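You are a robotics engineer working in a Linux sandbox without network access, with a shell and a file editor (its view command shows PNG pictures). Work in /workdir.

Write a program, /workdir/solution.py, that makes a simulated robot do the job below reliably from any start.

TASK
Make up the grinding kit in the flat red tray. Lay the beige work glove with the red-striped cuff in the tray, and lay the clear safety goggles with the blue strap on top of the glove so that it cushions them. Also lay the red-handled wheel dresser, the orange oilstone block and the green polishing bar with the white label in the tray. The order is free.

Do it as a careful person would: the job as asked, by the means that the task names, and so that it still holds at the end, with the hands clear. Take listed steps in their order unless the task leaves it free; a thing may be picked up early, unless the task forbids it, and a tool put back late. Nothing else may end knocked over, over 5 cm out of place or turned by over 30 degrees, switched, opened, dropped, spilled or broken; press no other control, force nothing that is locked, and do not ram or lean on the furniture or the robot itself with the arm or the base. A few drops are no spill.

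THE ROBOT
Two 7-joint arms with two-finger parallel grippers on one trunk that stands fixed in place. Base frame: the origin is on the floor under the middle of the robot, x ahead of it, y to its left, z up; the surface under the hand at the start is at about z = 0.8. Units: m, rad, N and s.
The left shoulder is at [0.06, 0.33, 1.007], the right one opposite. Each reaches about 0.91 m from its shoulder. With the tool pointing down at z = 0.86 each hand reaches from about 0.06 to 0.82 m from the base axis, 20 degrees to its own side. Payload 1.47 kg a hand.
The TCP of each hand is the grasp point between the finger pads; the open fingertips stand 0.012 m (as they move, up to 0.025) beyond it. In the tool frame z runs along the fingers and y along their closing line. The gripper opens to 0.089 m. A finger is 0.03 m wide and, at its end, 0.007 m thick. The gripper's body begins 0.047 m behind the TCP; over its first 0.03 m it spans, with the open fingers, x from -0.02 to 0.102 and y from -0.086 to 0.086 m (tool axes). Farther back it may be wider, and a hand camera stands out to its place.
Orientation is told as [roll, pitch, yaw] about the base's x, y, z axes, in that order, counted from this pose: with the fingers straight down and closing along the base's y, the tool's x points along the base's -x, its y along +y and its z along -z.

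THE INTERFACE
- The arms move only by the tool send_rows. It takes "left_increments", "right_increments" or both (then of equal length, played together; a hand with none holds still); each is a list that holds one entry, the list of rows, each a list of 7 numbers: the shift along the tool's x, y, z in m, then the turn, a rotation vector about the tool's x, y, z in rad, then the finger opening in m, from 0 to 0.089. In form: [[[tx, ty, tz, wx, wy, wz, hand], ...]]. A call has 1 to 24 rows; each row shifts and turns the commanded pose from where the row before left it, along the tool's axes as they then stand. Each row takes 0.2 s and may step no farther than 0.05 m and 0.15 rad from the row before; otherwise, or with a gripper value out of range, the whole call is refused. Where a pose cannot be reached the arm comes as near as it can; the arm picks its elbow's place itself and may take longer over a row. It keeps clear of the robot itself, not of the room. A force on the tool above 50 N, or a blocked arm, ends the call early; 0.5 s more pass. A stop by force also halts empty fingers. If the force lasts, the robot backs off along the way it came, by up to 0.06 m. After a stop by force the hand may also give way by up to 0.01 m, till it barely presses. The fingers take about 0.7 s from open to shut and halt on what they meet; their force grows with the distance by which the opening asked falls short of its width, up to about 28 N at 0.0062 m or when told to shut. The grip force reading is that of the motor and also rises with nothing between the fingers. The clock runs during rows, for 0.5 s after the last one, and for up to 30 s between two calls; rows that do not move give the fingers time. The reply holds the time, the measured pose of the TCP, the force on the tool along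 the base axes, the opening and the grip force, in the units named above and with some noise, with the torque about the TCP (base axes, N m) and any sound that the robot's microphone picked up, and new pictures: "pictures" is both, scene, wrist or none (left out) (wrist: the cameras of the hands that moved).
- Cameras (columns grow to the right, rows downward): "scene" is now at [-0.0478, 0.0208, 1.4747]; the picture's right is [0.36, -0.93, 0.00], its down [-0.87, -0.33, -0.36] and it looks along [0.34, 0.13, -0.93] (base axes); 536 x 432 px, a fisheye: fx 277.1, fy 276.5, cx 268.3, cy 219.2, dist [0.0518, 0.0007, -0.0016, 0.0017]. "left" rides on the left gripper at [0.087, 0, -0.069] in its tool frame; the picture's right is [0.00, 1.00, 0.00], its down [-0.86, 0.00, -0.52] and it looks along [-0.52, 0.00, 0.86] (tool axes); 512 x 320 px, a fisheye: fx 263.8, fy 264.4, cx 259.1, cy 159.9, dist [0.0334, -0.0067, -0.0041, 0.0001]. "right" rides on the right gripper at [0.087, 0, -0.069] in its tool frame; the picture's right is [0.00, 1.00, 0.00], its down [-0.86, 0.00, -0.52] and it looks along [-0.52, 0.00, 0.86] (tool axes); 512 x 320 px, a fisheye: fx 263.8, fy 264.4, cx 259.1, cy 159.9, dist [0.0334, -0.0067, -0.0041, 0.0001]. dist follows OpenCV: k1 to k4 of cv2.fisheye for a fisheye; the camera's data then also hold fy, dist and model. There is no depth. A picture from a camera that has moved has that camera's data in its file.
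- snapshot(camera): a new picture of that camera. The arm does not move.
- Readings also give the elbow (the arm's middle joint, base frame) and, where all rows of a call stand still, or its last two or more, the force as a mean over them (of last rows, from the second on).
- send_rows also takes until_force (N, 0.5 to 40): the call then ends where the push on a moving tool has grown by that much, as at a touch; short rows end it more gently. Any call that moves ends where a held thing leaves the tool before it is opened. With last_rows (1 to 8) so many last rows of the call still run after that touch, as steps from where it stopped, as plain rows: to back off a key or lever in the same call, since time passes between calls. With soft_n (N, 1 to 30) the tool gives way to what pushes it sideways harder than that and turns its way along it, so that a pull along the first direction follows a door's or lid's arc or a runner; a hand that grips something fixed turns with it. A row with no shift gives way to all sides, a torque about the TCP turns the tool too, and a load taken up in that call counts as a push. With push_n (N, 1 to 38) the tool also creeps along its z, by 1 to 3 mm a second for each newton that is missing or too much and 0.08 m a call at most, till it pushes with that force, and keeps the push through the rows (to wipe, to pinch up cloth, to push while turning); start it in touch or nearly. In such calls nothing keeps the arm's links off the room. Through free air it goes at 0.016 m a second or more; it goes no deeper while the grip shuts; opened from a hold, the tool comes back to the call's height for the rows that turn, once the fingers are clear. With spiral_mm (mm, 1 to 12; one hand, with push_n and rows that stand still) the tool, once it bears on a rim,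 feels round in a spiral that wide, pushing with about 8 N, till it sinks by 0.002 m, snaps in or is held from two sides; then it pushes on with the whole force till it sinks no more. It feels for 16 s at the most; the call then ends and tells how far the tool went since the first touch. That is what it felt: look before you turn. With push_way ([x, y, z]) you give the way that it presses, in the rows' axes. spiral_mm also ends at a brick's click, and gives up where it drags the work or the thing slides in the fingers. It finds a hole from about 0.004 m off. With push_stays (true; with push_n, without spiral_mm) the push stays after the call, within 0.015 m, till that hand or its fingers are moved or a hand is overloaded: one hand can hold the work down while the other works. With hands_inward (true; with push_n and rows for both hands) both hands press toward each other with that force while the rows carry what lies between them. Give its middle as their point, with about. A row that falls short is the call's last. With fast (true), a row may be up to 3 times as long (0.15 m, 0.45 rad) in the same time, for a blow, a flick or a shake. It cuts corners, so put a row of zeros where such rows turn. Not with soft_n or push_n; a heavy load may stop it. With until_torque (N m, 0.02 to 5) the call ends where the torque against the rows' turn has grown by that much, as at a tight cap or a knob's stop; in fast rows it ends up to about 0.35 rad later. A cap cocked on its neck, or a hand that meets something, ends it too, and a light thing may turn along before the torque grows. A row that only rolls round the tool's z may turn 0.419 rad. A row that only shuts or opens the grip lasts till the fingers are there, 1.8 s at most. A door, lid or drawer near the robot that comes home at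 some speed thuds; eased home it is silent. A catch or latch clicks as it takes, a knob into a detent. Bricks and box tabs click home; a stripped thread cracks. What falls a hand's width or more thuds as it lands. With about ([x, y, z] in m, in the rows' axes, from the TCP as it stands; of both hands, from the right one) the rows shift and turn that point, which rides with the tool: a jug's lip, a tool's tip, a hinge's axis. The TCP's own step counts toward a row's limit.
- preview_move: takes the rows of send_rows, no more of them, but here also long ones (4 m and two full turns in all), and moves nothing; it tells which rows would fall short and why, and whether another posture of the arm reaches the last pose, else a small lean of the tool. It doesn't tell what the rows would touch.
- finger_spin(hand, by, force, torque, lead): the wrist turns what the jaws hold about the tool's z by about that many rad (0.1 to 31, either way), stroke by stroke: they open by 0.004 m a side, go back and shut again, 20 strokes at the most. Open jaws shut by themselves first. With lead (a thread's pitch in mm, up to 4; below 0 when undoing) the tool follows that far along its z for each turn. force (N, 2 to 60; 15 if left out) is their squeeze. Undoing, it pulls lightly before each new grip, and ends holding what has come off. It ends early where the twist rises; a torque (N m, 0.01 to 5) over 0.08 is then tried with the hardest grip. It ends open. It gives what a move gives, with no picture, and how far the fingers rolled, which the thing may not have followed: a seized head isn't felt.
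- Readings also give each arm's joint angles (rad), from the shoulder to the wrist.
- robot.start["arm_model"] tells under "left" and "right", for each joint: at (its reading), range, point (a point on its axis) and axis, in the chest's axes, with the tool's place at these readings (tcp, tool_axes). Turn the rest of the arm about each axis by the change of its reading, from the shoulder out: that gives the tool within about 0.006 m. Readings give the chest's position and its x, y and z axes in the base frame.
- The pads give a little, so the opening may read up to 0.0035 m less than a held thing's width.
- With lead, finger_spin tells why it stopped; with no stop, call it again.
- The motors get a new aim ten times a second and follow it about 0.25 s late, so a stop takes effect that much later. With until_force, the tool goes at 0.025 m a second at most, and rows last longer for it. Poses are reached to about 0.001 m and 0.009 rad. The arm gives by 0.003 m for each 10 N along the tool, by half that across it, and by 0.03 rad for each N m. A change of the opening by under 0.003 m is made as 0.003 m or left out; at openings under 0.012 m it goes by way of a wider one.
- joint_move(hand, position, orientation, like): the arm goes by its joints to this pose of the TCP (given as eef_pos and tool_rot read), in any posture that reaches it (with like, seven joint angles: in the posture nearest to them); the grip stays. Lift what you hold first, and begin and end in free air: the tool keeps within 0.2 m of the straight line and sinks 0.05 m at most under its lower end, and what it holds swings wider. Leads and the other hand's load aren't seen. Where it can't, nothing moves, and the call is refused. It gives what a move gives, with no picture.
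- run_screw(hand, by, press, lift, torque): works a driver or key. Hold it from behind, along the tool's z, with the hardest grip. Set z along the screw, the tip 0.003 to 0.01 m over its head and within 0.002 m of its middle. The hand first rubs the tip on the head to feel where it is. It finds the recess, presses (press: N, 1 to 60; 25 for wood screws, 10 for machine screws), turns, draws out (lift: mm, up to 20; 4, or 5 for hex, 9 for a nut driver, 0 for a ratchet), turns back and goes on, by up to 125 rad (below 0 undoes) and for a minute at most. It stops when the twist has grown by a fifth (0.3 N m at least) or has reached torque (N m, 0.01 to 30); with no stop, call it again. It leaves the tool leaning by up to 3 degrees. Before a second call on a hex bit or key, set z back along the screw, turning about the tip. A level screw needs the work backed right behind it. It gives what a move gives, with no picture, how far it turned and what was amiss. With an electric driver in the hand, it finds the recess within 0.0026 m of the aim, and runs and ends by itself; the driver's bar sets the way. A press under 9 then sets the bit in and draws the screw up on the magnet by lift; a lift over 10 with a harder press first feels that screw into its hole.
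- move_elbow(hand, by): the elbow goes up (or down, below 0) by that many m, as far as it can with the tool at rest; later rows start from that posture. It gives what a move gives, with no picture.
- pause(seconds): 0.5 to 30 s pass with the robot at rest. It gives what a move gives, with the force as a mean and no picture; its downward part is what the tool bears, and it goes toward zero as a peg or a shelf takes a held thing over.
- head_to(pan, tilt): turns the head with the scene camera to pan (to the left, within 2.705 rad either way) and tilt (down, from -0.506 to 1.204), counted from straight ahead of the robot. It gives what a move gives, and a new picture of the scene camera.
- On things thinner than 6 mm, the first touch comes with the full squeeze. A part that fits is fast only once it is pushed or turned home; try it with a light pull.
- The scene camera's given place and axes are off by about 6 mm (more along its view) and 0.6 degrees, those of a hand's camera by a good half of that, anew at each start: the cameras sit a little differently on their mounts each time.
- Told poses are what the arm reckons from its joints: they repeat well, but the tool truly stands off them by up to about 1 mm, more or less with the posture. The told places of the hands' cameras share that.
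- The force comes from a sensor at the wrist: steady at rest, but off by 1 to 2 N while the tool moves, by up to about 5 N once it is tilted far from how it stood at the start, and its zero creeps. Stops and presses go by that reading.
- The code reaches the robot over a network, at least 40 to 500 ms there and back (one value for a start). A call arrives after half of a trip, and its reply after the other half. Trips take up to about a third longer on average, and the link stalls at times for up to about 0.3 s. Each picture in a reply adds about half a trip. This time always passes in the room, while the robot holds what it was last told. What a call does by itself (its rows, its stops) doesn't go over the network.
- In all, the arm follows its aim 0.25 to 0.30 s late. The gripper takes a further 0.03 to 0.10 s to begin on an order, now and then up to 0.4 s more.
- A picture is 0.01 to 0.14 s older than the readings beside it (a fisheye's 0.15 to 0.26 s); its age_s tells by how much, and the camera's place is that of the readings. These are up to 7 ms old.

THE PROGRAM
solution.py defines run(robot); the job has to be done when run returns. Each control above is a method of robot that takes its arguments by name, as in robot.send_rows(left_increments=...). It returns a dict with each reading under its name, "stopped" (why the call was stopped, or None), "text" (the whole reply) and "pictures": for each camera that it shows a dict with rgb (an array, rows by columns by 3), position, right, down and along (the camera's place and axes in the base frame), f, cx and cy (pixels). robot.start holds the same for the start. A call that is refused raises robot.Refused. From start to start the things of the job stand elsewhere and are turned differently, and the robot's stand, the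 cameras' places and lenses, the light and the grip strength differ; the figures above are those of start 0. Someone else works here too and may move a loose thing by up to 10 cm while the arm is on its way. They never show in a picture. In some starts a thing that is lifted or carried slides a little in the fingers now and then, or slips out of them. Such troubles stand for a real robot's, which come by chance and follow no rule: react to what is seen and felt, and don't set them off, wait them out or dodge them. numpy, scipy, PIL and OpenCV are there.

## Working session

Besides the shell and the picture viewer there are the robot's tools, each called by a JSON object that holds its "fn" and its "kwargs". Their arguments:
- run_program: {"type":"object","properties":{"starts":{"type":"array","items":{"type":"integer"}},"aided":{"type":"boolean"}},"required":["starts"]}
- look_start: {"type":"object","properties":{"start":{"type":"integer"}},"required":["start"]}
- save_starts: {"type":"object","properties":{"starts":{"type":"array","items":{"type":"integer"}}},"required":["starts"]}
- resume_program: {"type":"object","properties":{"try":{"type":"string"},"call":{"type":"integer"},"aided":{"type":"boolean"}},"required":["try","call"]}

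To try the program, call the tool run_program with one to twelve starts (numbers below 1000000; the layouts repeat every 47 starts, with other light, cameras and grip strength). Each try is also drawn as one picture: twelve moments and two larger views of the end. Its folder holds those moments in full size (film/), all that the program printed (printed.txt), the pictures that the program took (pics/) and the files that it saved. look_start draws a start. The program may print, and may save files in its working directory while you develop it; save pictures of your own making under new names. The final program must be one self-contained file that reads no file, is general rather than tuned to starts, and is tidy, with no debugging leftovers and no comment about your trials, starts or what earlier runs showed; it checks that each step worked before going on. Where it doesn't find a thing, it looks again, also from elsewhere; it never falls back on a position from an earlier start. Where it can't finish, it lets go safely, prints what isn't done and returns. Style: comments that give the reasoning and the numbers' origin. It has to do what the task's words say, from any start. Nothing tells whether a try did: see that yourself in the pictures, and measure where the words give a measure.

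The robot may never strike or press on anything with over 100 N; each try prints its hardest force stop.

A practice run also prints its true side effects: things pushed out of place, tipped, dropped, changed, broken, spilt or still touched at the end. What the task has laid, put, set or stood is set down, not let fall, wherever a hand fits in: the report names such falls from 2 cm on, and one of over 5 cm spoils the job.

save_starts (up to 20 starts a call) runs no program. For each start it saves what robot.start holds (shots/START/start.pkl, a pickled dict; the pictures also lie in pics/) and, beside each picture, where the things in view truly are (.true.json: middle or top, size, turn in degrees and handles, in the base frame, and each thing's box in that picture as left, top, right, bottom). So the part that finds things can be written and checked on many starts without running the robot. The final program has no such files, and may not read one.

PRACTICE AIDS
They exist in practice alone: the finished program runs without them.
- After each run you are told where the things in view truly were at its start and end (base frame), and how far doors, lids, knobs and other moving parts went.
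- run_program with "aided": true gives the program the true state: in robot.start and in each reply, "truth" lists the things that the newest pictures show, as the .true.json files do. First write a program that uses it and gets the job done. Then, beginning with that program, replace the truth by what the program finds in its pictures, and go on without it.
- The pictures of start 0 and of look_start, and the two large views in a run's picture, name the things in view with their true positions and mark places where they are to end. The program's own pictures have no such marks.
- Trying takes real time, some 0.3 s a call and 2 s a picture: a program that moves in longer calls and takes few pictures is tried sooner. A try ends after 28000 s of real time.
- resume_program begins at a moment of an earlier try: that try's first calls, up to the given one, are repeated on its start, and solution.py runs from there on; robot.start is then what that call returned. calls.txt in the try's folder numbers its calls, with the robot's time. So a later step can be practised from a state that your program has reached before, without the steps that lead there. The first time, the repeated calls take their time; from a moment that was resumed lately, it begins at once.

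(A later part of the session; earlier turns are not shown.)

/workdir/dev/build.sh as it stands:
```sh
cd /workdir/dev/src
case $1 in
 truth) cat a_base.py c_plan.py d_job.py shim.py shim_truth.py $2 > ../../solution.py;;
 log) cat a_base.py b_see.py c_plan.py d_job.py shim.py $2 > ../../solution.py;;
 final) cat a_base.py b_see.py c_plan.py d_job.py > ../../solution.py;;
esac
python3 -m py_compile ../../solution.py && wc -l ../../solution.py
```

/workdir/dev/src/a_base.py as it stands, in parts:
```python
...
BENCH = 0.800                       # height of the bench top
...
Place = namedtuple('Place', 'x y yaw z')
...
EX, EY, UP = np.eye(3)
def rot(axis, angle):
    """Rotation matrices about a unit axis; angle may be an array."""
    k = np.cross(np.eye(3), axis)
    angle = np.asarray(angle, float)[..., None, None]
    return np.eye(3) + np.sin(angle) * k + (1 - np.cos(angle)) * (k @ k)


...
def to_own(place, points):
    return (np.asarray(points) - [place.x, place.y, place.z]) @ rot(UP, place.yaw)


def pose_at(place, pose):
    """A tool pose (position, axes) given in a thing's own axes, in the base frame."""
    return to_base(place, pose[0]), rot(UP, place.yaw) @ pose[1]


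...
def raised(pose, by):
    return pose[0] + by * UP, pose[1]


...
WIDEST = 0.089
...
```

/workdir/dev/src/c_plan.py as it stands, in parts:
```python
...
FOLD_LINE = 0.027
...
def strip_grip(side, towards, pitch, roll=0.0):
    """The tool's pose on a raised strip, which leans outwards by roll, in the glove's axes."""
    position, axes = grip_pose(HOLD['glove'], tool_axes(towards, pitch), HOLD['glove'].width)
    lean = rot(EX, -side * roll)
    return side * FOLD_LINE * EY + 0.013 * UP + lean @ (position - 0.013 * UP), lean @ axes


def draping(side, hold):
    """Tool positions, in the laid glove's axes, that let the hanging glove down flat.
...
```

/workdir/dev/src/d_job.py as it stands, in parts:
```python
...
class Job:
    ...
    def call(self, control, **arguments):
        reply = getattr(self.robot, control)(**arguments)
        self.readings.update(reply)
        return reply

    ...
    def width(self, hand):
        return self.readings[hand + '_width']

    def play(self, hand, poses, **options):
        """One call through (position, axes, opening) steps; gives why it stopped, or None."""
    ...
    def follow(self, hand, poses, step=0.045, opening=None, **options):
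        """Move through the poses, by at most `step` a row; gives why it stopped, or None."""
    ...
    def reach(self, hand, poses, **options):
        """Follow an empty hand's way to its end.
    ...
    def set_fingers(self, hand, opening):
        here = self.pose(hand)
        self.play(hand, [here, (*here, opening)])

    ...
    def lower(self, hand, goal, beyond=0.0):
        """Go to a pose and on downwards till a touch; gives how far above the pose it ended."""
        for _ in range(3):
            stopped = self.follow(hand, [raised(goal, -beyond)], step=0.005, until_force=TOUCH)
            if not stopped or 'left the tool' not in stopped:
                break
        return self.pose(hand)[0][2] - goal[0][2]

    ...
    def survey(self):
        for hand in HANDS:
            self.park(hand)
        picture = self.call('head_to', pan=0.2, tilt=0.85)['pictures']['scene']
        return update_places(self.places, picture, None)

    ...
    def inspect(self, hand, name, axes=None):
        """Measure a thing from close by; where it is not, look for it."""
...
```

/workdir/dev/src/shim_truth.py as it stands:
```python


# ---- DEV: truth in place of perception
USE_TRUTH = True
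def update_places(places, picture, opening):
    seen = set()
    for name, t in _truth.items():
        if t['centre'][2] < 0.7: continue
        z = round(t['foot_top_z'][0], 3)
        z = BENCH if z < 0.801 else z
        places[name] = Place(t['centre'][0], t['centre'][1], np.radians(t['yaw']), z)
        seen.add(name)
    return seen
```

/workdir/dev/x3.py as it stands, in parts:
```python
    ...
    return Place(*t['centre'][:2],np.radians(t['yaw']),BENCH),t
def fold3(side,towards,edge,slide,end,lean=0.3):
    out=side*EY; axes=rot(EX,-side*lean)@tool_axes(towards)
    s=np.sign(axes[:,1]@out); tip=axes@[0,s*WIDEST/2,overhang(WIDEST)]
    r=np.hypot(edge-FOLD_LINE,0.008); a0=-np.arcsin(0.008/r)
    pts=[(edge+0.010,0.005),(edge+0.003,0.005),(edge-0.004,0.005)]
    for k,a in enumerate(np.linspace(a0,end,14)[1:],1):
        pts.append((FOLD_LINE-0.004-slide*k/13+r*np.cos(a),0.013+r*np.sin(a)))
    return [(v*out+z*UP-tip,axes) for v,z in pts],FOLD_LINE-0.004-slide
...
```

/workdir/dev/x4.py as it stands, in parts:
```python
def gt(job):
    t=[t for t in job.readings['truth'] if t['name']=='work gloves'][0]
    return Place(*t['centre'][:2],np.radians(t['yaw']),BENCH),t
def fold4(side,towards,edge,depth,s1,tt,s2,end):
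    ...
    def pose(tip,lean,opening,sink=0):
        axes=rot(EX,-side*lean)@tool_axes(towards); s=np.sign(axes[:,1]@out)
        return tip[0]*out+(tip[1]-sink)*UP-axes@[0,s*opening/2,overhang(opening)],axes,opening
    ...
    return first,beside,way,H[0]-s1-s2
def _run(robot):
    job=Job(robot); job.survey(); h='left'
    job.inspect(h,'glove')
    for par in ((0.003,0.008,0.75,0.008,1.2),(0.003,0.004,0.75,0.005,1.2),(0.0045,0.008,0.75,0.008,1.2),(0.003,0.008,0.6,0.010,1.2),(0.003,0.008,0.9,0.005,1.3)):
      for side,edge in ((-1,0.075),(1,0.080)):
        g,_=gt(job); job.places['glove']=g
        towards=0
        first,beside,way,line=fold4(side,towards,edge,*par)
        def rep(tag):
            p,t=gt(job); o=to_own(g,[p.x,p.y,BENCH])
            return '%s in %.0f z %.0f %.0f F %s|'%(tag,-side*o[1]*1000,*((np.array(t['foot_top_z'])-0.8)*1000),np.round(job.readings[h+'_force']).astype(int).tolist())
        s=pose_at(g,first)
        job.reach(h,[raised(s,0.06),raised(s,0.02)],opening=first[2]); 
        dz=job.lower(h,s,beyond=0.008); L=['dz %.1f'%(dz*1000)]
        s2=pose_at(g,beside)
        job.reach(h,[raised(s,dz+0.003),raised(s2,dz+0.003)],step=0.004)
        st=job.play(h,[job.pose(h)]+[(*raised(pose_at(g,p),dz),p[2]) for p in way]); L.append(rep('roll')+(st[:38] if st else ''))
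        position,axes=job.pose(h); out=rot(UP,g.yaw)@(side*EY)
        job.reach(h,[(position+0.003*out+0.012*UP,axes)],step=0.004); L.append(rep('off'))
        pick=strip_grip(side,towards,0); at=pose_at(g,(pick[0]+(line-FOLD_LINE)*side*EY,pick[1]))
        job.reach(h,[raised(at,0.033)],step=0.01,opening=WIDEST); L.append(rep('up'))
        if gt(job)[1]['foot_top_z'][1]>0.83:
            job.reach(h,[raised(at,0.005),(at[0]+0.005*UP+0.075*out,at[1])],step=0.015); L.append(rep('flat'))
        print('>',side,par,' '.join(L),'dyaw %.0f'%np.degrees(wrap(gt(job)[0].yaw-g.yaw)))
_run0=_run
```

{"fn": "run_program", "kwargs": {"starts": [10], "aided": true}}

```text
start 10: the program ran to its end; ended at 142 s after 65 calls; force stops 0; side effects: none; picture: runs/016_start10/film.png
truly, at the start (base frame, m): work gloves middle [0.539, 0.402, 0.813], turned 94.0 degrees; tray top [0.612, -0.069, 0.802], turned 176.0 degrees; safety goggles middle [0.818, 0.453, 0.837], turned -119.0 degrees; wheel dresser middle [0.604, -0.298, 0.812], turned 170.0 degrees; oilstone middle [0.81, -0.323, 0.81], turned 170.0 degrees; polishing bar middle [0.715, 0.236, 0.815], turned -110.0 degrees; red tray middle [0.612, -0.069, 0.812], turned 176.0 degrees
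truly, at the end (base frame, m): work gloves middle [0.523, 0.395, 0.813], turned 72.0 degrees; tray top [0.612, -0.069, 0.802], turned 176.0 degrees; safety goggles middle [0.818, 0.453, 0.837], turned -119.0 degrees; wheel dresser middle [0.604, -0.298, 0.812], turned 170.0 degrees; oilstone middle [0.81, -0.323, 0.81], turned 170.0 degrees; polishing bar middle [0.715, 0.236, 0.815], turned -110.0 degrees; spindle oil aerosol can middle [0.685, 0.77, 0.92], turned 60.0 degrees
> -1 (0.003, 0.008, 0.75, 0.008, 1.2) dz -1.4 roll in 20 z -10 55 F [1, 0, 1]|stopped in row 13 (left hand): the hel off in 20 z 0 26 F [0, 0, 0]| up in 20 z 0 26 F [0, 0, 0]| dyaw -1
> 1 (0.003, 0.008, 0.75, 0.008, 1.2) dz -1.3 roll in 20 z 0 26 F [0, 0, 0]| off in 20 z 0 26 F [0, 0, 0]| up in 20 z 0 26 F [0, 0, 0]| dyaw -3
> -1 (0.003, 0.004, 0.75, 0.005, 1.2) dz -1.2 roll in 19 z 0 26 F [0, 0, 0]|stopped in row 15 (left hand): the hel off in 19 z 0 26 F [0, 0, -1]| up in 19 z 0 26 F [0, 0, 0]| dyaw -2
> 1 (0.003, 0.004, 0.75, 0.005, 1.2) dz -1.4 roll in 20 z -17 58 F [-1, 1, 0]|stopped in row 14 (left hand): the hel off in 18 z 0 26 F [0, 0, 0]| up in 18 z 0 26 F [0, 0, 0]| dyaw -1
> -1 (0.0045, 0.008, 0.75, 0.008, 1.2) dz -1.4 roll in 21 z 0 26 F [0, 0, 0]|stopped in row 15 (left hand): the hel off in 21 z 0 26 F [0, 0, -1]| up in 21 z 0 26 F [0, 0, 0]| dyaw -2
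> 1 (0.0045, 0.008, 0.75, 0.008, 1.2) dz -1.6 roll in 21 z -17 57 F [-1, 2, 2]|stopped in row 13 (left hand): the hel off in 22 z 0 26 F [0, 0, 0]| up in 22 z 0 26 F [0, 0, 0]| dyaw -3
> -1 (0.003, 0.008, 0.6, 0.01, 1.2) dz -1.2 roll in 25 z -10 54 F [1, 0, 0]|stopped in row 14 (left hand): the hel off in 25 z 0 26 F [0, 0, -1]| up in 25 z 0 26 F [0, 0, 0]| dyaw -2
> 1 (0.003, 0.008, 0.6, 0.01, 1.2) dz -1.2 roll in 18 z -12 48 F [0, 0, 0]|stopped in row 13 (left hand): the hel off in 19 z 0 26 F [0, 0, 0]| up in 19 z 0 26 F [0, 0, 0]| dyaw -2
> -1 (0.003, 0.008, 0.9, 0.005, 1.3) dz -1.4 roll in 24 z -13 62 F [0, -1, 0]|stopped in row 18 (left hand): the hel off in 26 z 0 26 F [0, 0, -1]| up in 26 z 0 26 F [0, 0, 0]| dyaw -3
> 1 (0.003, 0.008, 0.9, 0.005, 1.3) dz -1.2 roll in 17 z 0 26 F [0, 0, 0]| off in 17 z 0 26 F [0, 0, 0]| up in 17 z 0 26 F [0, 0, 0]| dyaw -3
```

```bash
cd /workdir; python3 - <<'E'
s=open('dev/x4.py').read(); s3=open('dev/x3.py').read()
s=s[:s.index('def _run(robot)')]+s3[s3.index('def fold3'):s3.index('def _run(robot)')]+'''def _run(robot):
    job=Job(robot); job.survey(); h='left'
    job.inspect(h,'glove'); towards=0
    def rep(tag):
        p,t=gt(job); o=to_own(g,[p.x,p.y,BENCH])
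        return '%s in %.0f z %.0f %.0f F %s|'%(tag,-side*o[1]*1000,*((np.array(t['foot_top_z'])-0.8)*1000),np.round(job.readings[h+'_force']).astype(int).tolist())
    for mode,side,edge,par in (('B',-1,0.075,(0.003,0.006,0.75,0.008,1.2)),('B',1,0.08,(0.003,0.006,0.9,0.008,1.2)),('B',-1,0.075,(0.003,0.006,1.05,0.008,1.2)),('C',1,0.08,(0.003,0.006,0.8,0.014,1.2)),('C',-1,0.075,(0.003,0.006,0.8,0.014,1.2)),('A',1,0.08,None),('A',-1,0.075,None)):
        g,_=gt(job); job.places['glove']=g; L=[]
        if mode=='A':
            way,line=fold3(side,towards,edge,0.02,1.15); way=[pose_at(g,p) for p in way]
            job.reach(h,[raised(way[0],0.06),raised(way[0],0.03)],opening=WIDEST); job.lower(h,way[0])
            job.follow(h,way[1:3])
            for i in (3,5,7,10,13):
                job.follow(h,way[i:i+(2 if i<7 else 3)],step=0.0007); L.append(rep('roll'))
        else:
            first,beside,way,line=fold4(side,towards,edge,*par)
            s=pose_at(g,first)
            job.reach(h,[raised(s,0.06),raised(s,0.02)],opening=first[2]); 
            dz=job.lower(h,s,beyond=0.008)
            s2=pose_at(g,beside)
            job.reach(h,[raised(s,dz+0.003),raised(s2,dz+0.003)],step=0.004)
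            if mode=='B': way=way[:-6]+[(way[-7][0]+0.015*UP,way[-7][1],way[-7][2]+0.006)]
            else: way=way[:-6]+[(p[0]-side*0.002*EY,p[1],p[2]+0.004) for p in way[-6:]]
            st=job.play(h,[job.pose(h)]+[(*raised(pose_at(g,p),dz),p[2]) for p in way]); L.append(rep('roll')+(st[:38] if st else ''))
            if mode=='B':
                for i in range(3):
                    r=job.call('snapshot',camera='left'); L.append(rep('s'))
        position,axes=job.pose(h); out=rot(UP,g.yaw)@(side*EY)
        job.reach(h,[(position+0.003*out+0.012*UP,axes)],step=0.004); L.append(rep('off'))
        pick=strip_grip(side,towards,0); at=pose_at(g,(pick[0]+(line-FOLD_LINE)*side*EY,pick[1]))
        job.reach(h,[raised(at,0.033)],step=0.01,opening=WIDEST); L.append(rep('up'))
        if gt(job)[1]['foot_top_z'][1]>0.83:
            job.reach(h,[raised(at,0.005),(at[0]+0.005*UP+0.075*out,at[1])],step=0.015); L.append(rep('flat'))
        print('>',mode,side,par,' '.join(L))
_run0=_run
'''
open('dev/x5.py','w').write(s)
E
bash dev/build.sh truth ../x5.py
```

```text
1101 ../../solution.py
```

{"fn": "run_program", "kwargs": {"starts": [10], "aided": true}}

```text
start 10: the program ran to its end; ended at 162 s after 70 calls; force stops 0; side effects: none; picture: runs/017_start10/film.png
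truly, at the start (base frame, m): work gloves middle [0.539, 0.402, 0.813], turned 94.0 degrees; tray top [0.612, -0.069, 0.802], turned 176.0 degrees; safety goggles middle [0.818, 0.453, 0.837], turned -119.0 degrees; wheel dresser middle [0.604, -0.298, 0.812], turned 170.0 degrees; oilstone middle [0.81, -0.323, 0.81], turned 170.0 degrees; polishing bar middle [0.715, 0.236, 0.815], turned -110.0 degrees; red tray middle [0.612, -0.069, 0.812], turned 176.0 degrees
truly, at the end (base frame, m): work gloves middle [0.52, 0.401, 0.813], turned 85.0 degrees; tray top [0.612, -0.069, 0.802], turned 176.0 degrees; safety goggles middle [0.818, 0.453, 0.837], turned -119.0 degrees; wheel dresser middle [0.604, -0.298, 0.812], turned 170.0 degrees; oilstone middle [0.81, -0.323, 0.81], turned 170.0 degrees; polishing bar middle [0.715, 0.236, 0.815], turned -110.0 degrees; spindle oil aerosol can middle [0.685, 0.77, 0.92], turned 60.0 degrees
> B -1 (0.003, 0.006, 0.75, 0.008, 1.2) roll in 16 z 0 26 F [0, 0, 0]| s in 16 z 0 26 F [0, 0, 0]| s in 16 z 0 26 F [0, 0, 0]| s in 16 z 0 26 F [0, 0, 0]| off in 16 z 0 26 F [0, 0, 0]| up in 16 z 0 26 F [0, 0, 0]|
> B 1 (0.003, 0.006, 0.9, 0.008, 1.2) roll in 15 z 0 26 F [0, 0, 0]| s in 15 z 0 26 F [0, 0, 0]| s in 15 z 0 26 F [0, 0, 0]| s in 15 z 0 26 F [0, 0, 0]| off in 15 z 0 26 F [0, 0, 0]| up in 15 z 0 26 F [0, 0, 0]|
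> B -1 (0.003, 0.006, 1.05, 0.008, 1.2) roll in 22 z 0 26 F [0, 0, -1]| s in 22 z 0 26 F [0, 0, -1]| s in 22 z 0 26 F [0, 0, -1]| s in 22 z 0 26 F [0, 0, -1]| off in 22 z 0 26 F [0, 0, -1]| up in 22 z 0 26 F [0, 0, 0]|
> C 1 (0.003, 0.006, 0.8, 0.014, 1.2) roll in 18 z 0 26 F [0, 0, 0]| off in 18 z 0 26 F [0, 0, 0]| up in 18 z 0 26 F [0, 0, 0]|
> C -1 (0.003, 0.006, 0.8, 0.014, 1.2) roll in 17 z 0 26 F [0, 0, 0]| off in 17 z 0 26 F [0, 0, -1]| up in 17 z 0 26 F [0, 0, 0]|
> A 1 None roll in 7 z 0 26 F [0, 0, 0]| roll in 10 z 0 26 F [0, 0, -1]| roll in 10 z 0 26 F [0, 0, -1]| roll in 10 z 0 26 F [0, 0, -1]| roll in 10 z 0 26 F [0, 0, -1]| off in 10 z 0 26 F [0, 0, -1]| up in 10 z 0 26 F [0, 0, 0]|
> A -1 None roll in 3 z 0 26 F [0, 0, 0]| roll in 6 z 0 27 F [0, 0, 0]| roll in 7 z 0 26 F [0, 0, 0]| roll in 7 z 0 26 F [0, 0, 0]| roll in 7 z 0 26 F [0, 0, 0]| off in 7 z 0 26 F [0, 0, 0]| up in 7 z 0 26 F [0, 0, 0]|
```

```bash
cd /workdir; sed -n 60,68p runs/012_start0/calls.txt; cat > dev/x6.py <<'E'


def gt(job):
    t=[t for t in job.readings['truth'] if t['name']=='work gloves'][0]
    return Place(*t['centre'][:2],np.radians(t['yaw']),BENCH),t
def _run(robot):
    job=Job(robot); h='left'; job.opening[h]=0; side=-1
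    job.call('snapshot',camera='left')
    g=Place(0.46,0.536,-1.62,BENCH)
    def rep(tag):
        p,t=gt(job); o=to_own(g,[p.x,p.y,BENCH])
        print('>%s in %.0f z %.0f %.0f tilt %d F %s T %s w %.1f'%(tag,-side*o[1]*1000,*((np.array(t['foot_top_z'])-0.8)*1000),t['tilt'],np.round(job.readings[h+'_force'],1).tolist(),job.readings[h+'_wrist_torque'],job.width(h)*1000),job.pose(h)[0])
    rep('hang')
    towards=0 if (rot(UP,g.yaw)@EX)@job.pose(h)[1][:,0]>0 else np.pi
    hold=strip_grip(side,towards,0,0.5)
    way=[pose_at(g,(p,hold[1])) for p in draping(side,hold)]
    job.follow(h,way[:1]); rep('over')
    job.follow(h,way[1:-2],step=0.012)
    dz=job.lower(h,way[-1],beyond=0.003); rep('down %.1f'%(dz*1000))
    def at(roll):
        p=strip_grip(side,towards,0,roll); return pose_at(g,(p[0]-dz*p[1][:,2],p[1]))
    for roll in (0.35,0.2,0.05,-0.1,-0.25):
        job.follow(h,[at(roll)],step=0.004); rep('roll %.2f'%roll)
    for roll in (0.2,0.35,0.45,0.52,0.6,0.7):
        job.follow(h,[at(roll)],step=0.004); rep('roll %.2f'%roll)
        job.set_fingers(h,0.06); job.call('pause',seconds=1); rep('   open')
        job.set_fingers(h,0.0); rep('   shut')
_run0=_run
E
bash dev/build.sh truth ../x6.py
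```

```text
60 122.6 s send_rows
61 123.7 s send_rows
62 125.4 s send_rows
63 127.5 s send_rows
64 128.8 s send_rows
65 131.7 s send_rows
66 133.3 s send_rows
67 136.7 s send_rows
68 141.0 s send_rows
1061 ../../solution.py
```

{"fn": "resume_program", "kwargs": {"try": "012_start0", "call": 65, "aided": true}}

```text
start 0: the program ran to its end; ended at 182 s after 33 calls; force stops 0; side effects: none; picture: runs/018_start0/film.png
truly, at the start (base frame, m): work gloves middle [0.363, 0.539, 0.813], turned -88.0 degrees; tray top [0.49, 0.048, 0.802], turned 150.0 degrees; safety goggles middle [0.667, 0.585, 0.837], turned -85.0 degrees; wheel dresser middle [0.37, -0.283, 0.812], turned -146.0 degrees; oilstone middle [0.736, -0.239, 0.81], turned 0.0 degrees; polishing bar middle [0.616, 0.376, 0.815], turned -163.0 degrees; red tray middle [0.49, 0.048, 0.812], turned 150.0 degrees; spindle oil aerosol can middle [0.6, 0.83, 0.92], turned 60.0 degrees
truly, at the end (base frame, m): work gloves middle [0.421, 0.536, 0.813], turned -94.0 degrees; tray top [0.49, 0.048, 0.802], turned 150.0 degrees; safety goggles middle [0.667, 0.585, 0.837], turned -85.0 degrees; wheel dresser middle [0.37, -0.283, 0.812], turned -146.0 degrees; oilstone middle [0.736, -0.239, 0.81], turned 0.0 degrees; polishing bar middle [0.616, 0.376, 0.815], turned -163.0 degrees; spindle oil aerosol can middle [0.6, 0.83, 0.92], turned 60.0 degrees
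 0.536 1.005]
>over in 73 z 47 208 tilt 77 F [-0.6, 0.0, -1.6] T [-0.04, -0.07, 0.0] w 27.1 [0.523 0.533 0.999]
>down 7.4 in 11 z -16 67 tilt 0 F [0.1, 0.0, 0.3] T [0.03, -0.06, 0.01] w 27.1 [0.415 0.539 0.858]
>roll 0.35 in 3 z -17 70 tilt 0 F [1.7, 0.3, 2.9] T [0.0, -0.18, -0.01] w 26.9 [0.417 0.538 0.861]
>roll 0.20 in 3 z -13 71 tilt 0 F [-0.1, -0.1, 6.5] T [0.18, -0.12, 0.11] w 26.9 [0.423 0.538 0.864]
>roll 0.05 in 5 z -8 70 tilt 0 F [0.1, -0.9, 9.8] T [0.24, -0.13, -0.03] w 26.5 [0.431 0.538 0.865]
>roll -0.10 in 11 z -6 70 tilt 0 F [-2.8, -2.5, 15.7] T [0.53, 0.08, 0.05] w 26.0 [0.438 0.537 0.865]
>roll -0.25 in 17 z -10 71 tilt 0 F [-1.5, -1.5, 18.8] T [-0.03, 0.31, 0.08] w 26.0 [0.446 0.537 0.863]
>roll 0.20 in 10 z -9 71 tilt 0 F [-1.9, 0.3, 19.2] T [0.25, -0.16, -0.17] w 26.0 [0.423 0.539 0.863]
>   open in 2 z -15 67 tilt 0 F [-0.4, -0.1, -0.3] T [-0.02, -0.04, 0.01] w 59.6 [0.422 0.538 0.864]
>   shut in 15 z -15 67 tilt 0 F [0.3, 0.1, -0.1] T [-0.01, -0.08, 0.0] w 31.5 [0.422 0.538 0.864]
>roll 0.35 in 17 z -14 64 tilt 0 F [-1.8, 1.4, 16.6] T [-0.2, -0.51, -0.34] w 31.5 [0.418 0.539 0.86 ]
>   open in 12 z 0 26 tilt 0 F [-0.3, 0.2, 0.1] T [-0.03, -0.04, -0.01] w 59.6 [0.418 0.538 0.859]
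>   shut in 12 z 0 26 tilt 0 F [-0.4, 0.3, -0.1] T [-0.04, -0.07, -0.01] w 0.0 [0.418 0.538 0.859]
>roll 0.45 in 10 z 0 26 tilt 0 F [2.0, 0.4, 3.6] T [-0.02, -0.15, -0.04] w 0.0 [0.409 0.536 0.85 ]
>   open in -7 z 0 26 tilt 0 F [1.0, 1.4, 2.0] T [0.01, -0.01, -0.03] w 60.5 [0.409 0.536 0.85 ]
>   shut in -4 z 0 26 tilt 0 F [0.4, -0.5, 1.3] T [0.0, -0.06, -0.01] w 0.0 [0.409 0.535 0.85 ]
>roll 0.52 in -4 z 0 26 tilt 0 F [0.0, 0.2, 0.0] T [-0.02, -0.03, -0.01] w 0.0 [0.407 0.538 0.853]
>   open in -18 z 0 26 tilt 0 F [-0.3, 0.0, 3.2] T [-0.03, 0.04, -0.01] w 60.5 [0.407 0.538 0.854]
>   shut in -17 z 0 26 tilt 0 F [-0.6, 0.1, -0.1] T [-0.01, -0.09, -0.01] w 0.0 [0.406 0.538 0.853]
>roll 0.60 in -17 z 0 26 tilt 0 F [-0.8, 0.0, -0.2] T [-0.01, -0.12, 0.0] w 0.0 [0.406 0.538 0.854]
>   open in -30 z 0 26 tilt 0 F [1.0, 1.4, 2.3] T [0.03, -0.03, -0.02] w 60.5 [0.406 0.539 0.855]
>   shut in -28 z 0 26 tilt 0 F [-0.3, 0.0, -0.1] T [0.0, -0.05, 0.0] w 0.0 [0.406 0.539 0.854]
>roll 0.70 in -28 z 0 26 tilt 0 F [-0.8, 0.3, -0.3] T [-0.03, -0.11, -0.02] w 0.0 [0.401 0.539 0.851]
>   open in -40 z 0 26 tilt 0 F [2.0, 0.7, 2.4] T [0.03, -0.02, 0.0] w 60.7 [0.402 0.54  0.853]
>   shut in -39 z 0 26 tilt 0 F [-0.3, -0.2, 0.2] T [0.02, -0.03, 0.02] w 0.0 [0.401 0.538 0.852]
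```

```bash
cd /workdir; ls; ls dev dev/src runs; wc -l dev/src/*; cat dev/build.sh
```

```text
__pycache__
dev
pics
runs
shots
solution.py
start0
dev:
base.py
build.sh
cam.py
e1.py
e2.py
e3.py
e4.py
e5.py
e6.py
e7.py
e8.py
e9.py
ed.py
g1.py
last.sh
lay.py
lg.sh
list.py
mock.py
mont.py
pr.sh
src
t2.py
t_plan.py
v
x1.py
x2.py
x3.py
x4.py
x5.py
x6.py
xs.py
xsec.py

dev/src:
a_base.py
c_plan.py
d_job.py
shim.py
shim_truth.py

runs:
002_start3
003_start9
004_start3
005_start7
006_start7
007_start16
008_start10
009_start3
010_start144
010_start3
010_start50
010_start97
011_start0
012_start0
013_start10
014_start10
015_start10
016_start10
017_start10
018_start0
  311 dev/src/a_base.py
  264 dev/src/c_plan.py
  379 dev/src/d_job.py
   66 dev/src/shim.py
   13 dev/src/shim_truth.py
 1033 total
cd /workdir/dev/src
case $1 in
 truth) cat a_base.py c_plan.py d_job.py shim.py shim_truth.py $2 > ../../solution.py;;
 log) cat a_base.py b_see.py c_plan.py d_job.py shim.py $2 > ../../solution.py;;
 final) cat a_base.py b_see.py c_plan.py d_job.py > ../../solution.py;;
esac
python3 -m py_compile ../../solution.py && wc -l ../../solution.py
```

```bash
cd /workdir; cat dev/src/a_base.py
```

```text
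"""Make up the grinding kit in the red tray.

The head camera finds the things roughly and the hand cameras measure them from
close by, by fitting a small coloured model of each to the pictures.  A planner
shares the tray out and picks grips that the arms reach without touching
anything else.  Each thing is carried low, set down by touch and looked at
again; what is not where it belongs is done anew.

Units are m, rad and N.  Sizes were measured in hand-camera pictures and by touch.
"""
import itertools
from collections import namedtuple

import cv2
import numpy as np
from scipy.spatial.transform import Rotation

# ------------------------------------------------------------------ the things

BENCH = 0.800                       # height of the bench top
TRAY_FLOOR = BENCH + 0.002
TRAY_ROOM = np.array([0.204, 0.144])    # half the tray's inner length and width

# Length (a thing's own u axis), width (v) and height.  The glove's fingers and
# the dresser's head point along +u; the goggles' lens faces -v.
SIZE = {
    'tray': (0.420, 0.300, 0.025),
    'glove': (0.270, 0.156, 0.026),
    'goggles': (0.164, 0.159, 0.076),
    'bar': (0.120, 0.035, 0.030),
    'stone': (0.120, 0.040, 0.020),
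    'dresser': (0.150, 0.036, 0.023),
    'can': (0.062, 0.062, 0.240),   # not part of the job, only to be kept clear of
}
TOOLS = ('bar', 'stone', 'dresser')
# The glove needs the most room to be laid down, and the tall goggles would be
# in the hands' way, so they come last.
ORDER = ('glove',) + TOOLS + ('goggles',)

# Where a thing is: its middle, the heading of its u axis, the height of its foot.
Place = namedtuple('Place', 'x y yaw z')


class Setback(Exception):
    """A step did not work out; the thing has to be looked for and tried again."""


# -------------------------------------------------------------------- geometry

EX, EY, UP = np.eye(3)


def rot(axis, angle):
    """Rotation matrices about a unit axis; angle may be an array."""
    k = np.cross(np.eye(3), axis)
    angle = np.asarray(angle, float)[..., None, None]
    return np.eye(3) + np.sin(angle) * k + (1 - np.cos(angle)) * (k @ k)


def unit(v):
    return v / (np.linalg.norm(v, axis=-1, keepdims=True) + 1e-12)


def wrap(angle):
    return (angle + np.pi) % (2 * np.pi) - np.pi


def heading(v):
    return np.arctan2(v[..., 1], v[..., 0])


def to_base(place, points):
    """Points given in a thing's own axes, in the base frame."""
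    return np.asarray(points) @ rot(UP, place.yaw).T + [place.x, place.y, place.z]


def to_own(place, points):
    return (np.asarray(points) - [place.x, place.y, place.z]) @ rot(UP, place.yaw)


def pose_at(place, pose):
    """A tool pose (position, axes) given in a thing's own axes, in the base frame."""
    return to_base(place, pose[0]), rot(UP, place.yaw) @ pose[1]


def place_on(under, spot):
    """The place that a spot (a Place in the axes of the thing under it) stands for."""
    x, y, z = to_base(under, [spot.x, spot.y, spot.z])
    return Place(x, y, wrap(under.yaw + spot.yaw), z)


def raised(pose, by):
    return pose[0] + by * UP, pose[1]


def apart(a, b):
    """About how far the parts of a hand-sized thing move from place a to place b."""
    return np.hypot(a.x - b.x, a.y - b.y) + 0.06 * abs(wrap(a.yaw - b.yaw))


def outline(name, step=0.015):
    """Points round a thing's foot, in its own axes."""
    a, b = np.array(SIZE[name][:2]) / 2
    us, vs = (np.linspace(-h, h, int(2 * h / step) + 2) for h in (a, b))
    return np.array([(u, s * b, 0) for u in us for s in (-1, 1)]
                    + [(s * a, v, 0) for v in vs[1:-1] for s in (-1, 1)])


def blocks(places, leave_out=()):
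    """The things as upright blocks: rows of x, y, yaw, half length, half width, top."""
    rows = []
    for name, place in places.items():
        if name in leave_out:
            continue
        length, width, height = SIZE[name]
        if name == 'tray':          # four walls, 6 mm thick
            parts = [(s * 0.207, 0, 0.003, width / 2, height) for s in (-1, 1)]
            parts += [(0, s * 0.147, length / 2, 0.003, height) for s in (-1, 1)]
        elif name == 'goggles':     # the tall frame, and the lower strap behind it
            parts = [(0, -0.038, length / 2, 0.042, height), (0, 0.04, 0.078, 0.04, 0.05)]
        elif name == 'can':         # widened: it is seen less exactly, and topples easily
            parts = [(0, 0, length / 2 + 0.005, width / 2 + 0.005, height + 0.01)]
        else:
            parts = [(0, 0, length / 2, width / 2, height)]
        for u, v, half_u, half_v, top in parts:
            x, y, z = to_base(place, [u, v, top])
            rows.append((x, y, place.yaw, half_u, half_v, z))
    return rows


def clearance(points, obstacles):
    """Least distance from each set of points (..., n, 3) to the blocks; below 0 inside."""
    least = np.full(points.shape[:-2], 1.0)
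    for x, y, yaw, half_u, half_v, top in obstacles:
        dx, dy, c, s = points[..., 0] - x, points[..., 1] - y, np.cos(yaw), np.sin(yaw)
        beyond = np.stack([abs(dx * c + dy * s) - half_u, abs(dy * c - dx * s) - half_v,
                           points[..., 2] - top])
        distance = np.sqrt((np.maximum(beyond, 0) ** 2).sum(0)) + np.minimum(beyond.max(0), 0)
        least = np.minimum(least, distance.min(-1))
    return least


# ---------------------------------------------------------------- arm and hand

HANDS = ('left', 'right')
SHOULDER = {'left': np.array([0.06, 0.33, 1.007]), 'right': np.array([0.06, -0.33, 1.007])}
# From robot.start['arm_model']: the two long links, the kink between the forearm's
# line and its joint axis, and the TCP's place along and off the last joint's axis.
UPPER_ARM, FOREARM, FOREARM_KINK, HAND_LENGTH, WRIST_OFFSET = 0.298, 0.351, 0.222, 0.247, 0.076
WIDEST = 0.089
CAMERA = np.array([0.087, 0.0, -0.069])     # the hand camera, in tool axes
ZERO_TURN = np.diag([-1.0, 1.0, -1.0])      # the tool's axes at roll = pitch = yaw = 0
NEVER = 1e6                                 # the cost of what cannot be done


def tool_axes(towards, pitch=0.0, roll=0.0):
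    """Fingers down and the camera side heading `towards`; pitch lifts that side."""
    return rot(UP, towards) @ rot(EX, roll) @ rot(EY, -np.asarray(pitch)) @ np.diag([1.0, -1, -1])


def overhang(opening):
    """How far the fingertips stand beyond the TCP: they swing on links 55 mm long."""
    return np.sqrt(0.055 ** 2 - (opening / 2 - 0.009) ** 2) - 0.0293


def finger_points(opening):
    """Points on the two fingers, in tool axes; the first twelve are the tips."""
    profile = [(0, 0), (0.007, 0), (0.011, 0.008), (0.012, 0.022), (0.012, 0.035),
               (0.024, 0.048), (0.040, 0.060)]      # outwards from the pad, back from the tip
    return np.array([(x, side * (opening / 2 + out), overhang(opening) - back)
                     for out, back in profile for side in (-1, 1) for x in (-0.015, 0, 0.015)])


def hand_points(opening):
    """Points on the whole hand.  The body is as told, and narrows with the opening."""
    half = max(0.05, opening / 2 + 0.042)
    ys = np.linspace(-half, half, 5)
    body = [(x, y, -0.047) for x in np.linspace(-0.02, 0.102, 5) for y in ys]
    body += [(x, y, z) for z in (-0.08, -0.13) for x in (-0.04, 0.035, 0.11) for y in ys]
    body += [(0.05 * np.cos(a), 0.05 * np.sin(a), z)
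             for z in (-0.18, -0.23) for a in np.arange(8) * np.pi / 4]
    return np.vstack([finger_points(opening), body])


def carried(points, pose):
    """Points in tool axes, in the base frame for each of many poses."""
    return points @ np.swapaxes(pose[1], -1, -2) + pose[0][..., None, :]


def posture(hand, pose):
    """The elbow-up arm for tool poses: its wrist, its reach, the wrist's bend and twist.

    The wrist joint sits off the tool's axis, on the forearm's side, so wrist and
    forearm are found in turns.  The twist is 0 with the camera facing outwards.
    """
    position, axes = pose
    along = axes[..., 2]
    forearm = unit((position - SHOULDER[hand]) * [1, 1, 0])
    bend = np.ones(position.shape[:-1])
    for _ in range(4):
        # The arm passes a straight wrist without flipping it, by moving its elbow.
        side = forearm + 1.5 * np.maximum(0.5 - bend, 0)[..., None] * UP
        outwards = unit(side - (side * along).sum(-1, keepdims=True) * along)
        wrist = position - HAND_LENGTH * along - WRIST_OFFSET * outwards
        line = wrist - SHOULDER[hand]
        reach = np.linalg.norm(line, axis=-1)
        cosine = (FOREARM ** 2 + reach ** 2 - UPPER_ARM ** 2) / (2 * FOREARM * reach)
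        slope = np.arcsin(line[..., 2] / reach) - np.arccos(np.clip(cosine, -1, 1)) - FOREARM_KINK
        forearm = (np.cos(slope)[..., None] * unit(line * [1, 1, 0])
                   + np.sin(slope)[..., None] * UP)
        bend = np.arctan2((forearm * outwards).sum(-1), (forearm * along).sum(-1))
    twist = np.arctan2((outwards * axes[..., 1]).sum(-1), (outwards * axes[..., 0]).sum(-1))
    return wrist, reach, bend, twist


def penalty(value, easy, limit):
    """0 on the easy side, growing to 2 at the limit, and beyond that NEVER and more."""
    share = np.maximum((value - easy) / (limit - easy), 0)
    return np.where(share > 1, NEVER * share, 2 * share ** 2)


def strain(hand, pose):
    """What tool poses cost the arm.

    It is stretched out at 0.649 m; a straight wrist is a singularity; the last
    joint ends at 3.05 rad.  Near each of these the elbow would swing about.
    """
    _, reach, bend, twist = posture(hand, pose)
    across = -np.sign(SHOULDER[hand][1]) * pose[0][..., 1]      # towards the other arm
    return (penalty(reach, 0.60, 0.642) + penalty(reach, 0.26, 0.17)
            + 4 * penalty(bend, 0.6, -0.25) + penalty(abs(twist), 2.1, 2.75)
            + 2 * penalty(across, 0.1, 0.42))


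def crowding(gap):
    """What a gap costs: the things' places are known to about 3 mm."""
    return 2 * penalty(gap, 0.022, 0.003)


def effort(hand, pose, opening, obstacles):
    """Strain, plus the cost of coming near the obstacles with hand or wrist."""
    pose = np.broadcast_arrays(pose[0], pose[1][..., 0])[0], pose[1]
    points = carried(hand_points(opening), pose)
    wrist = posture(hand, pose)[0][..., None, :]
    gap = np.minimum(clearance(points, obstacles), clearance(wrist, obstacles) - 0.07)
    too_low = points[..., 18:, 2].min(-1) < BENCH + 0.006      # all but the fingers' ends
    return strain(hand, pose) + crowding(gap) + NEVER * too_low


def between(a, b, shares, turn=None):
    """Poses at shares (0 to 1) of the way from a to b, turning by `turn` about the upright."""
    if turn is None:
        turn = wrap(heading(b[1][:, 0]) - heading(a[1][:, 0]))
    rest = Rotation.from_matrix(a[1].T @ rot(UP, -turn) @ b[1]).as_rotvec()
    axes = rot(UP, turn * shares) @ a[1] @ rot(unit(rest), np.linalg.norm(rest) * shares)
    return a[0] + shares[:, None] * (b[0] - a[0]), axes


def route(hand, start, goal, opening, obstacles, load=None):
    """The cheapest of a family of ways from start to goal: a list of poses, and its cost.

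    The ways rise by more or less, bow towards the shoulder (a far hand cannot turn
    freely) or away from it, and do their turning early or late.
    load: points on what the hand holds, measured from the TCP at the start.
    """
    swing = wrap(heading(goal[0] - SHOULDER[hand]) - heading(start[0] - SHOULDER[hand]))
    # Of the two ways round, take the one that does not pass the last joint's end.
    turn = swing + posture(hand, goal)[3] - posture(hand, start)[3]
    turn += wrap(heading(goal[1][:, 0]) - heading(start[1][:, 0]) - turn)
    shares = np.linspace(0, 1, 25)
    timings = (shares, np.clip(1.6 * shares - 0.6, 0, 1), np.clip(1.6 * shares, 0, 1))
    inwards = unit((SHOULDER[hand] - (start[0] + goal[0]) / 2) * [1, 1, 0])
    best, best_cost = None, np.inf
    for rise, bow, timing in itertools.product((0, 0.02, 0.045, 0.09, 0.16),
                                               (0, 0.05, -0.07, 0.1, 0.17), timings):
        cost = (20 if load is None else 100) * rise + 10 * abs(bow) + 0.2 * (timing is not shares)
        if cost >= best_cost:
            continue
        positions = between(start, goal, shares)[0] + np.outer(bow * np.sin(np.pi * shares), inwards)
        positions[:, 2] = np.maximum(positions[:, 2], min(start[0][2], goal[0][2]) + rise)
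        way = positions, between(start, goal, timing, turn)[1]
        costs = effort(hand, way, opening, obstacles)
        if load is not None:
            gap = clearance(carried(load, (positions, rot(UP, turn * timing))), obstacles)
            costs += penalty(gap, 0.012, 0.003)
        cost += costs.max() + costs.mean()
        if cost < best_cost:
            best, best_cost = way, cost
    # One pose for every 30 mm, or for every 0.12 rad, describes the way well enough.
    count = max(np.linalg.norm(np.diff(best[0], axis=0), axis=1).sum() / 0.03, abs(turn) / 0.12, 1)
    keep = np.unique(np.linspace(0, 24, int(np.ceil(count)) + 1).round().astype(int))
    return list(zip(best[0][keep], best[1][keep])) + [goal], best_cost


def lookout(hand, target, axes, distance, obstacles):
    """A pose near the given axes from which the hand camera sees the target.

    The target lies 27 degrees off the tool's axis: near the picture's middle and
    clear of the fingers.  Leaning the hand outwards brings far targets in reach.
    """
    sight = CAMERA + distance * np.array([-0.454, 0, 0.891])
    sideways = np.cross(unit((target - SHOULDER[hand]) * [1, 1, 0]), UP)
    leans, turns = np.array(list(itertools.product(np.arange(-0.4, 0.95, 0.1),
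                                                   np.arange(-3, 3.1, 0.5)))).T
    options = rot(sideways, leans) @ rot(UP, turns) @ axes
    poses = target - options @ sight, options
    steepness = np.arccos(-(options @ unit(sight - CAMERA))[:, 2])
    costs = (effort(hand, poses, WIDEST, obstacles) + 2 * abs(leans) + abs(turns)
             + penalty(steepness, 0.5, 1.1) + penalty(poses[0][:, 2], BENCH + 0.1, BENCH + 0.06))
    best = costs.argmin()
    return poses[0][best], poses[1][best]
```

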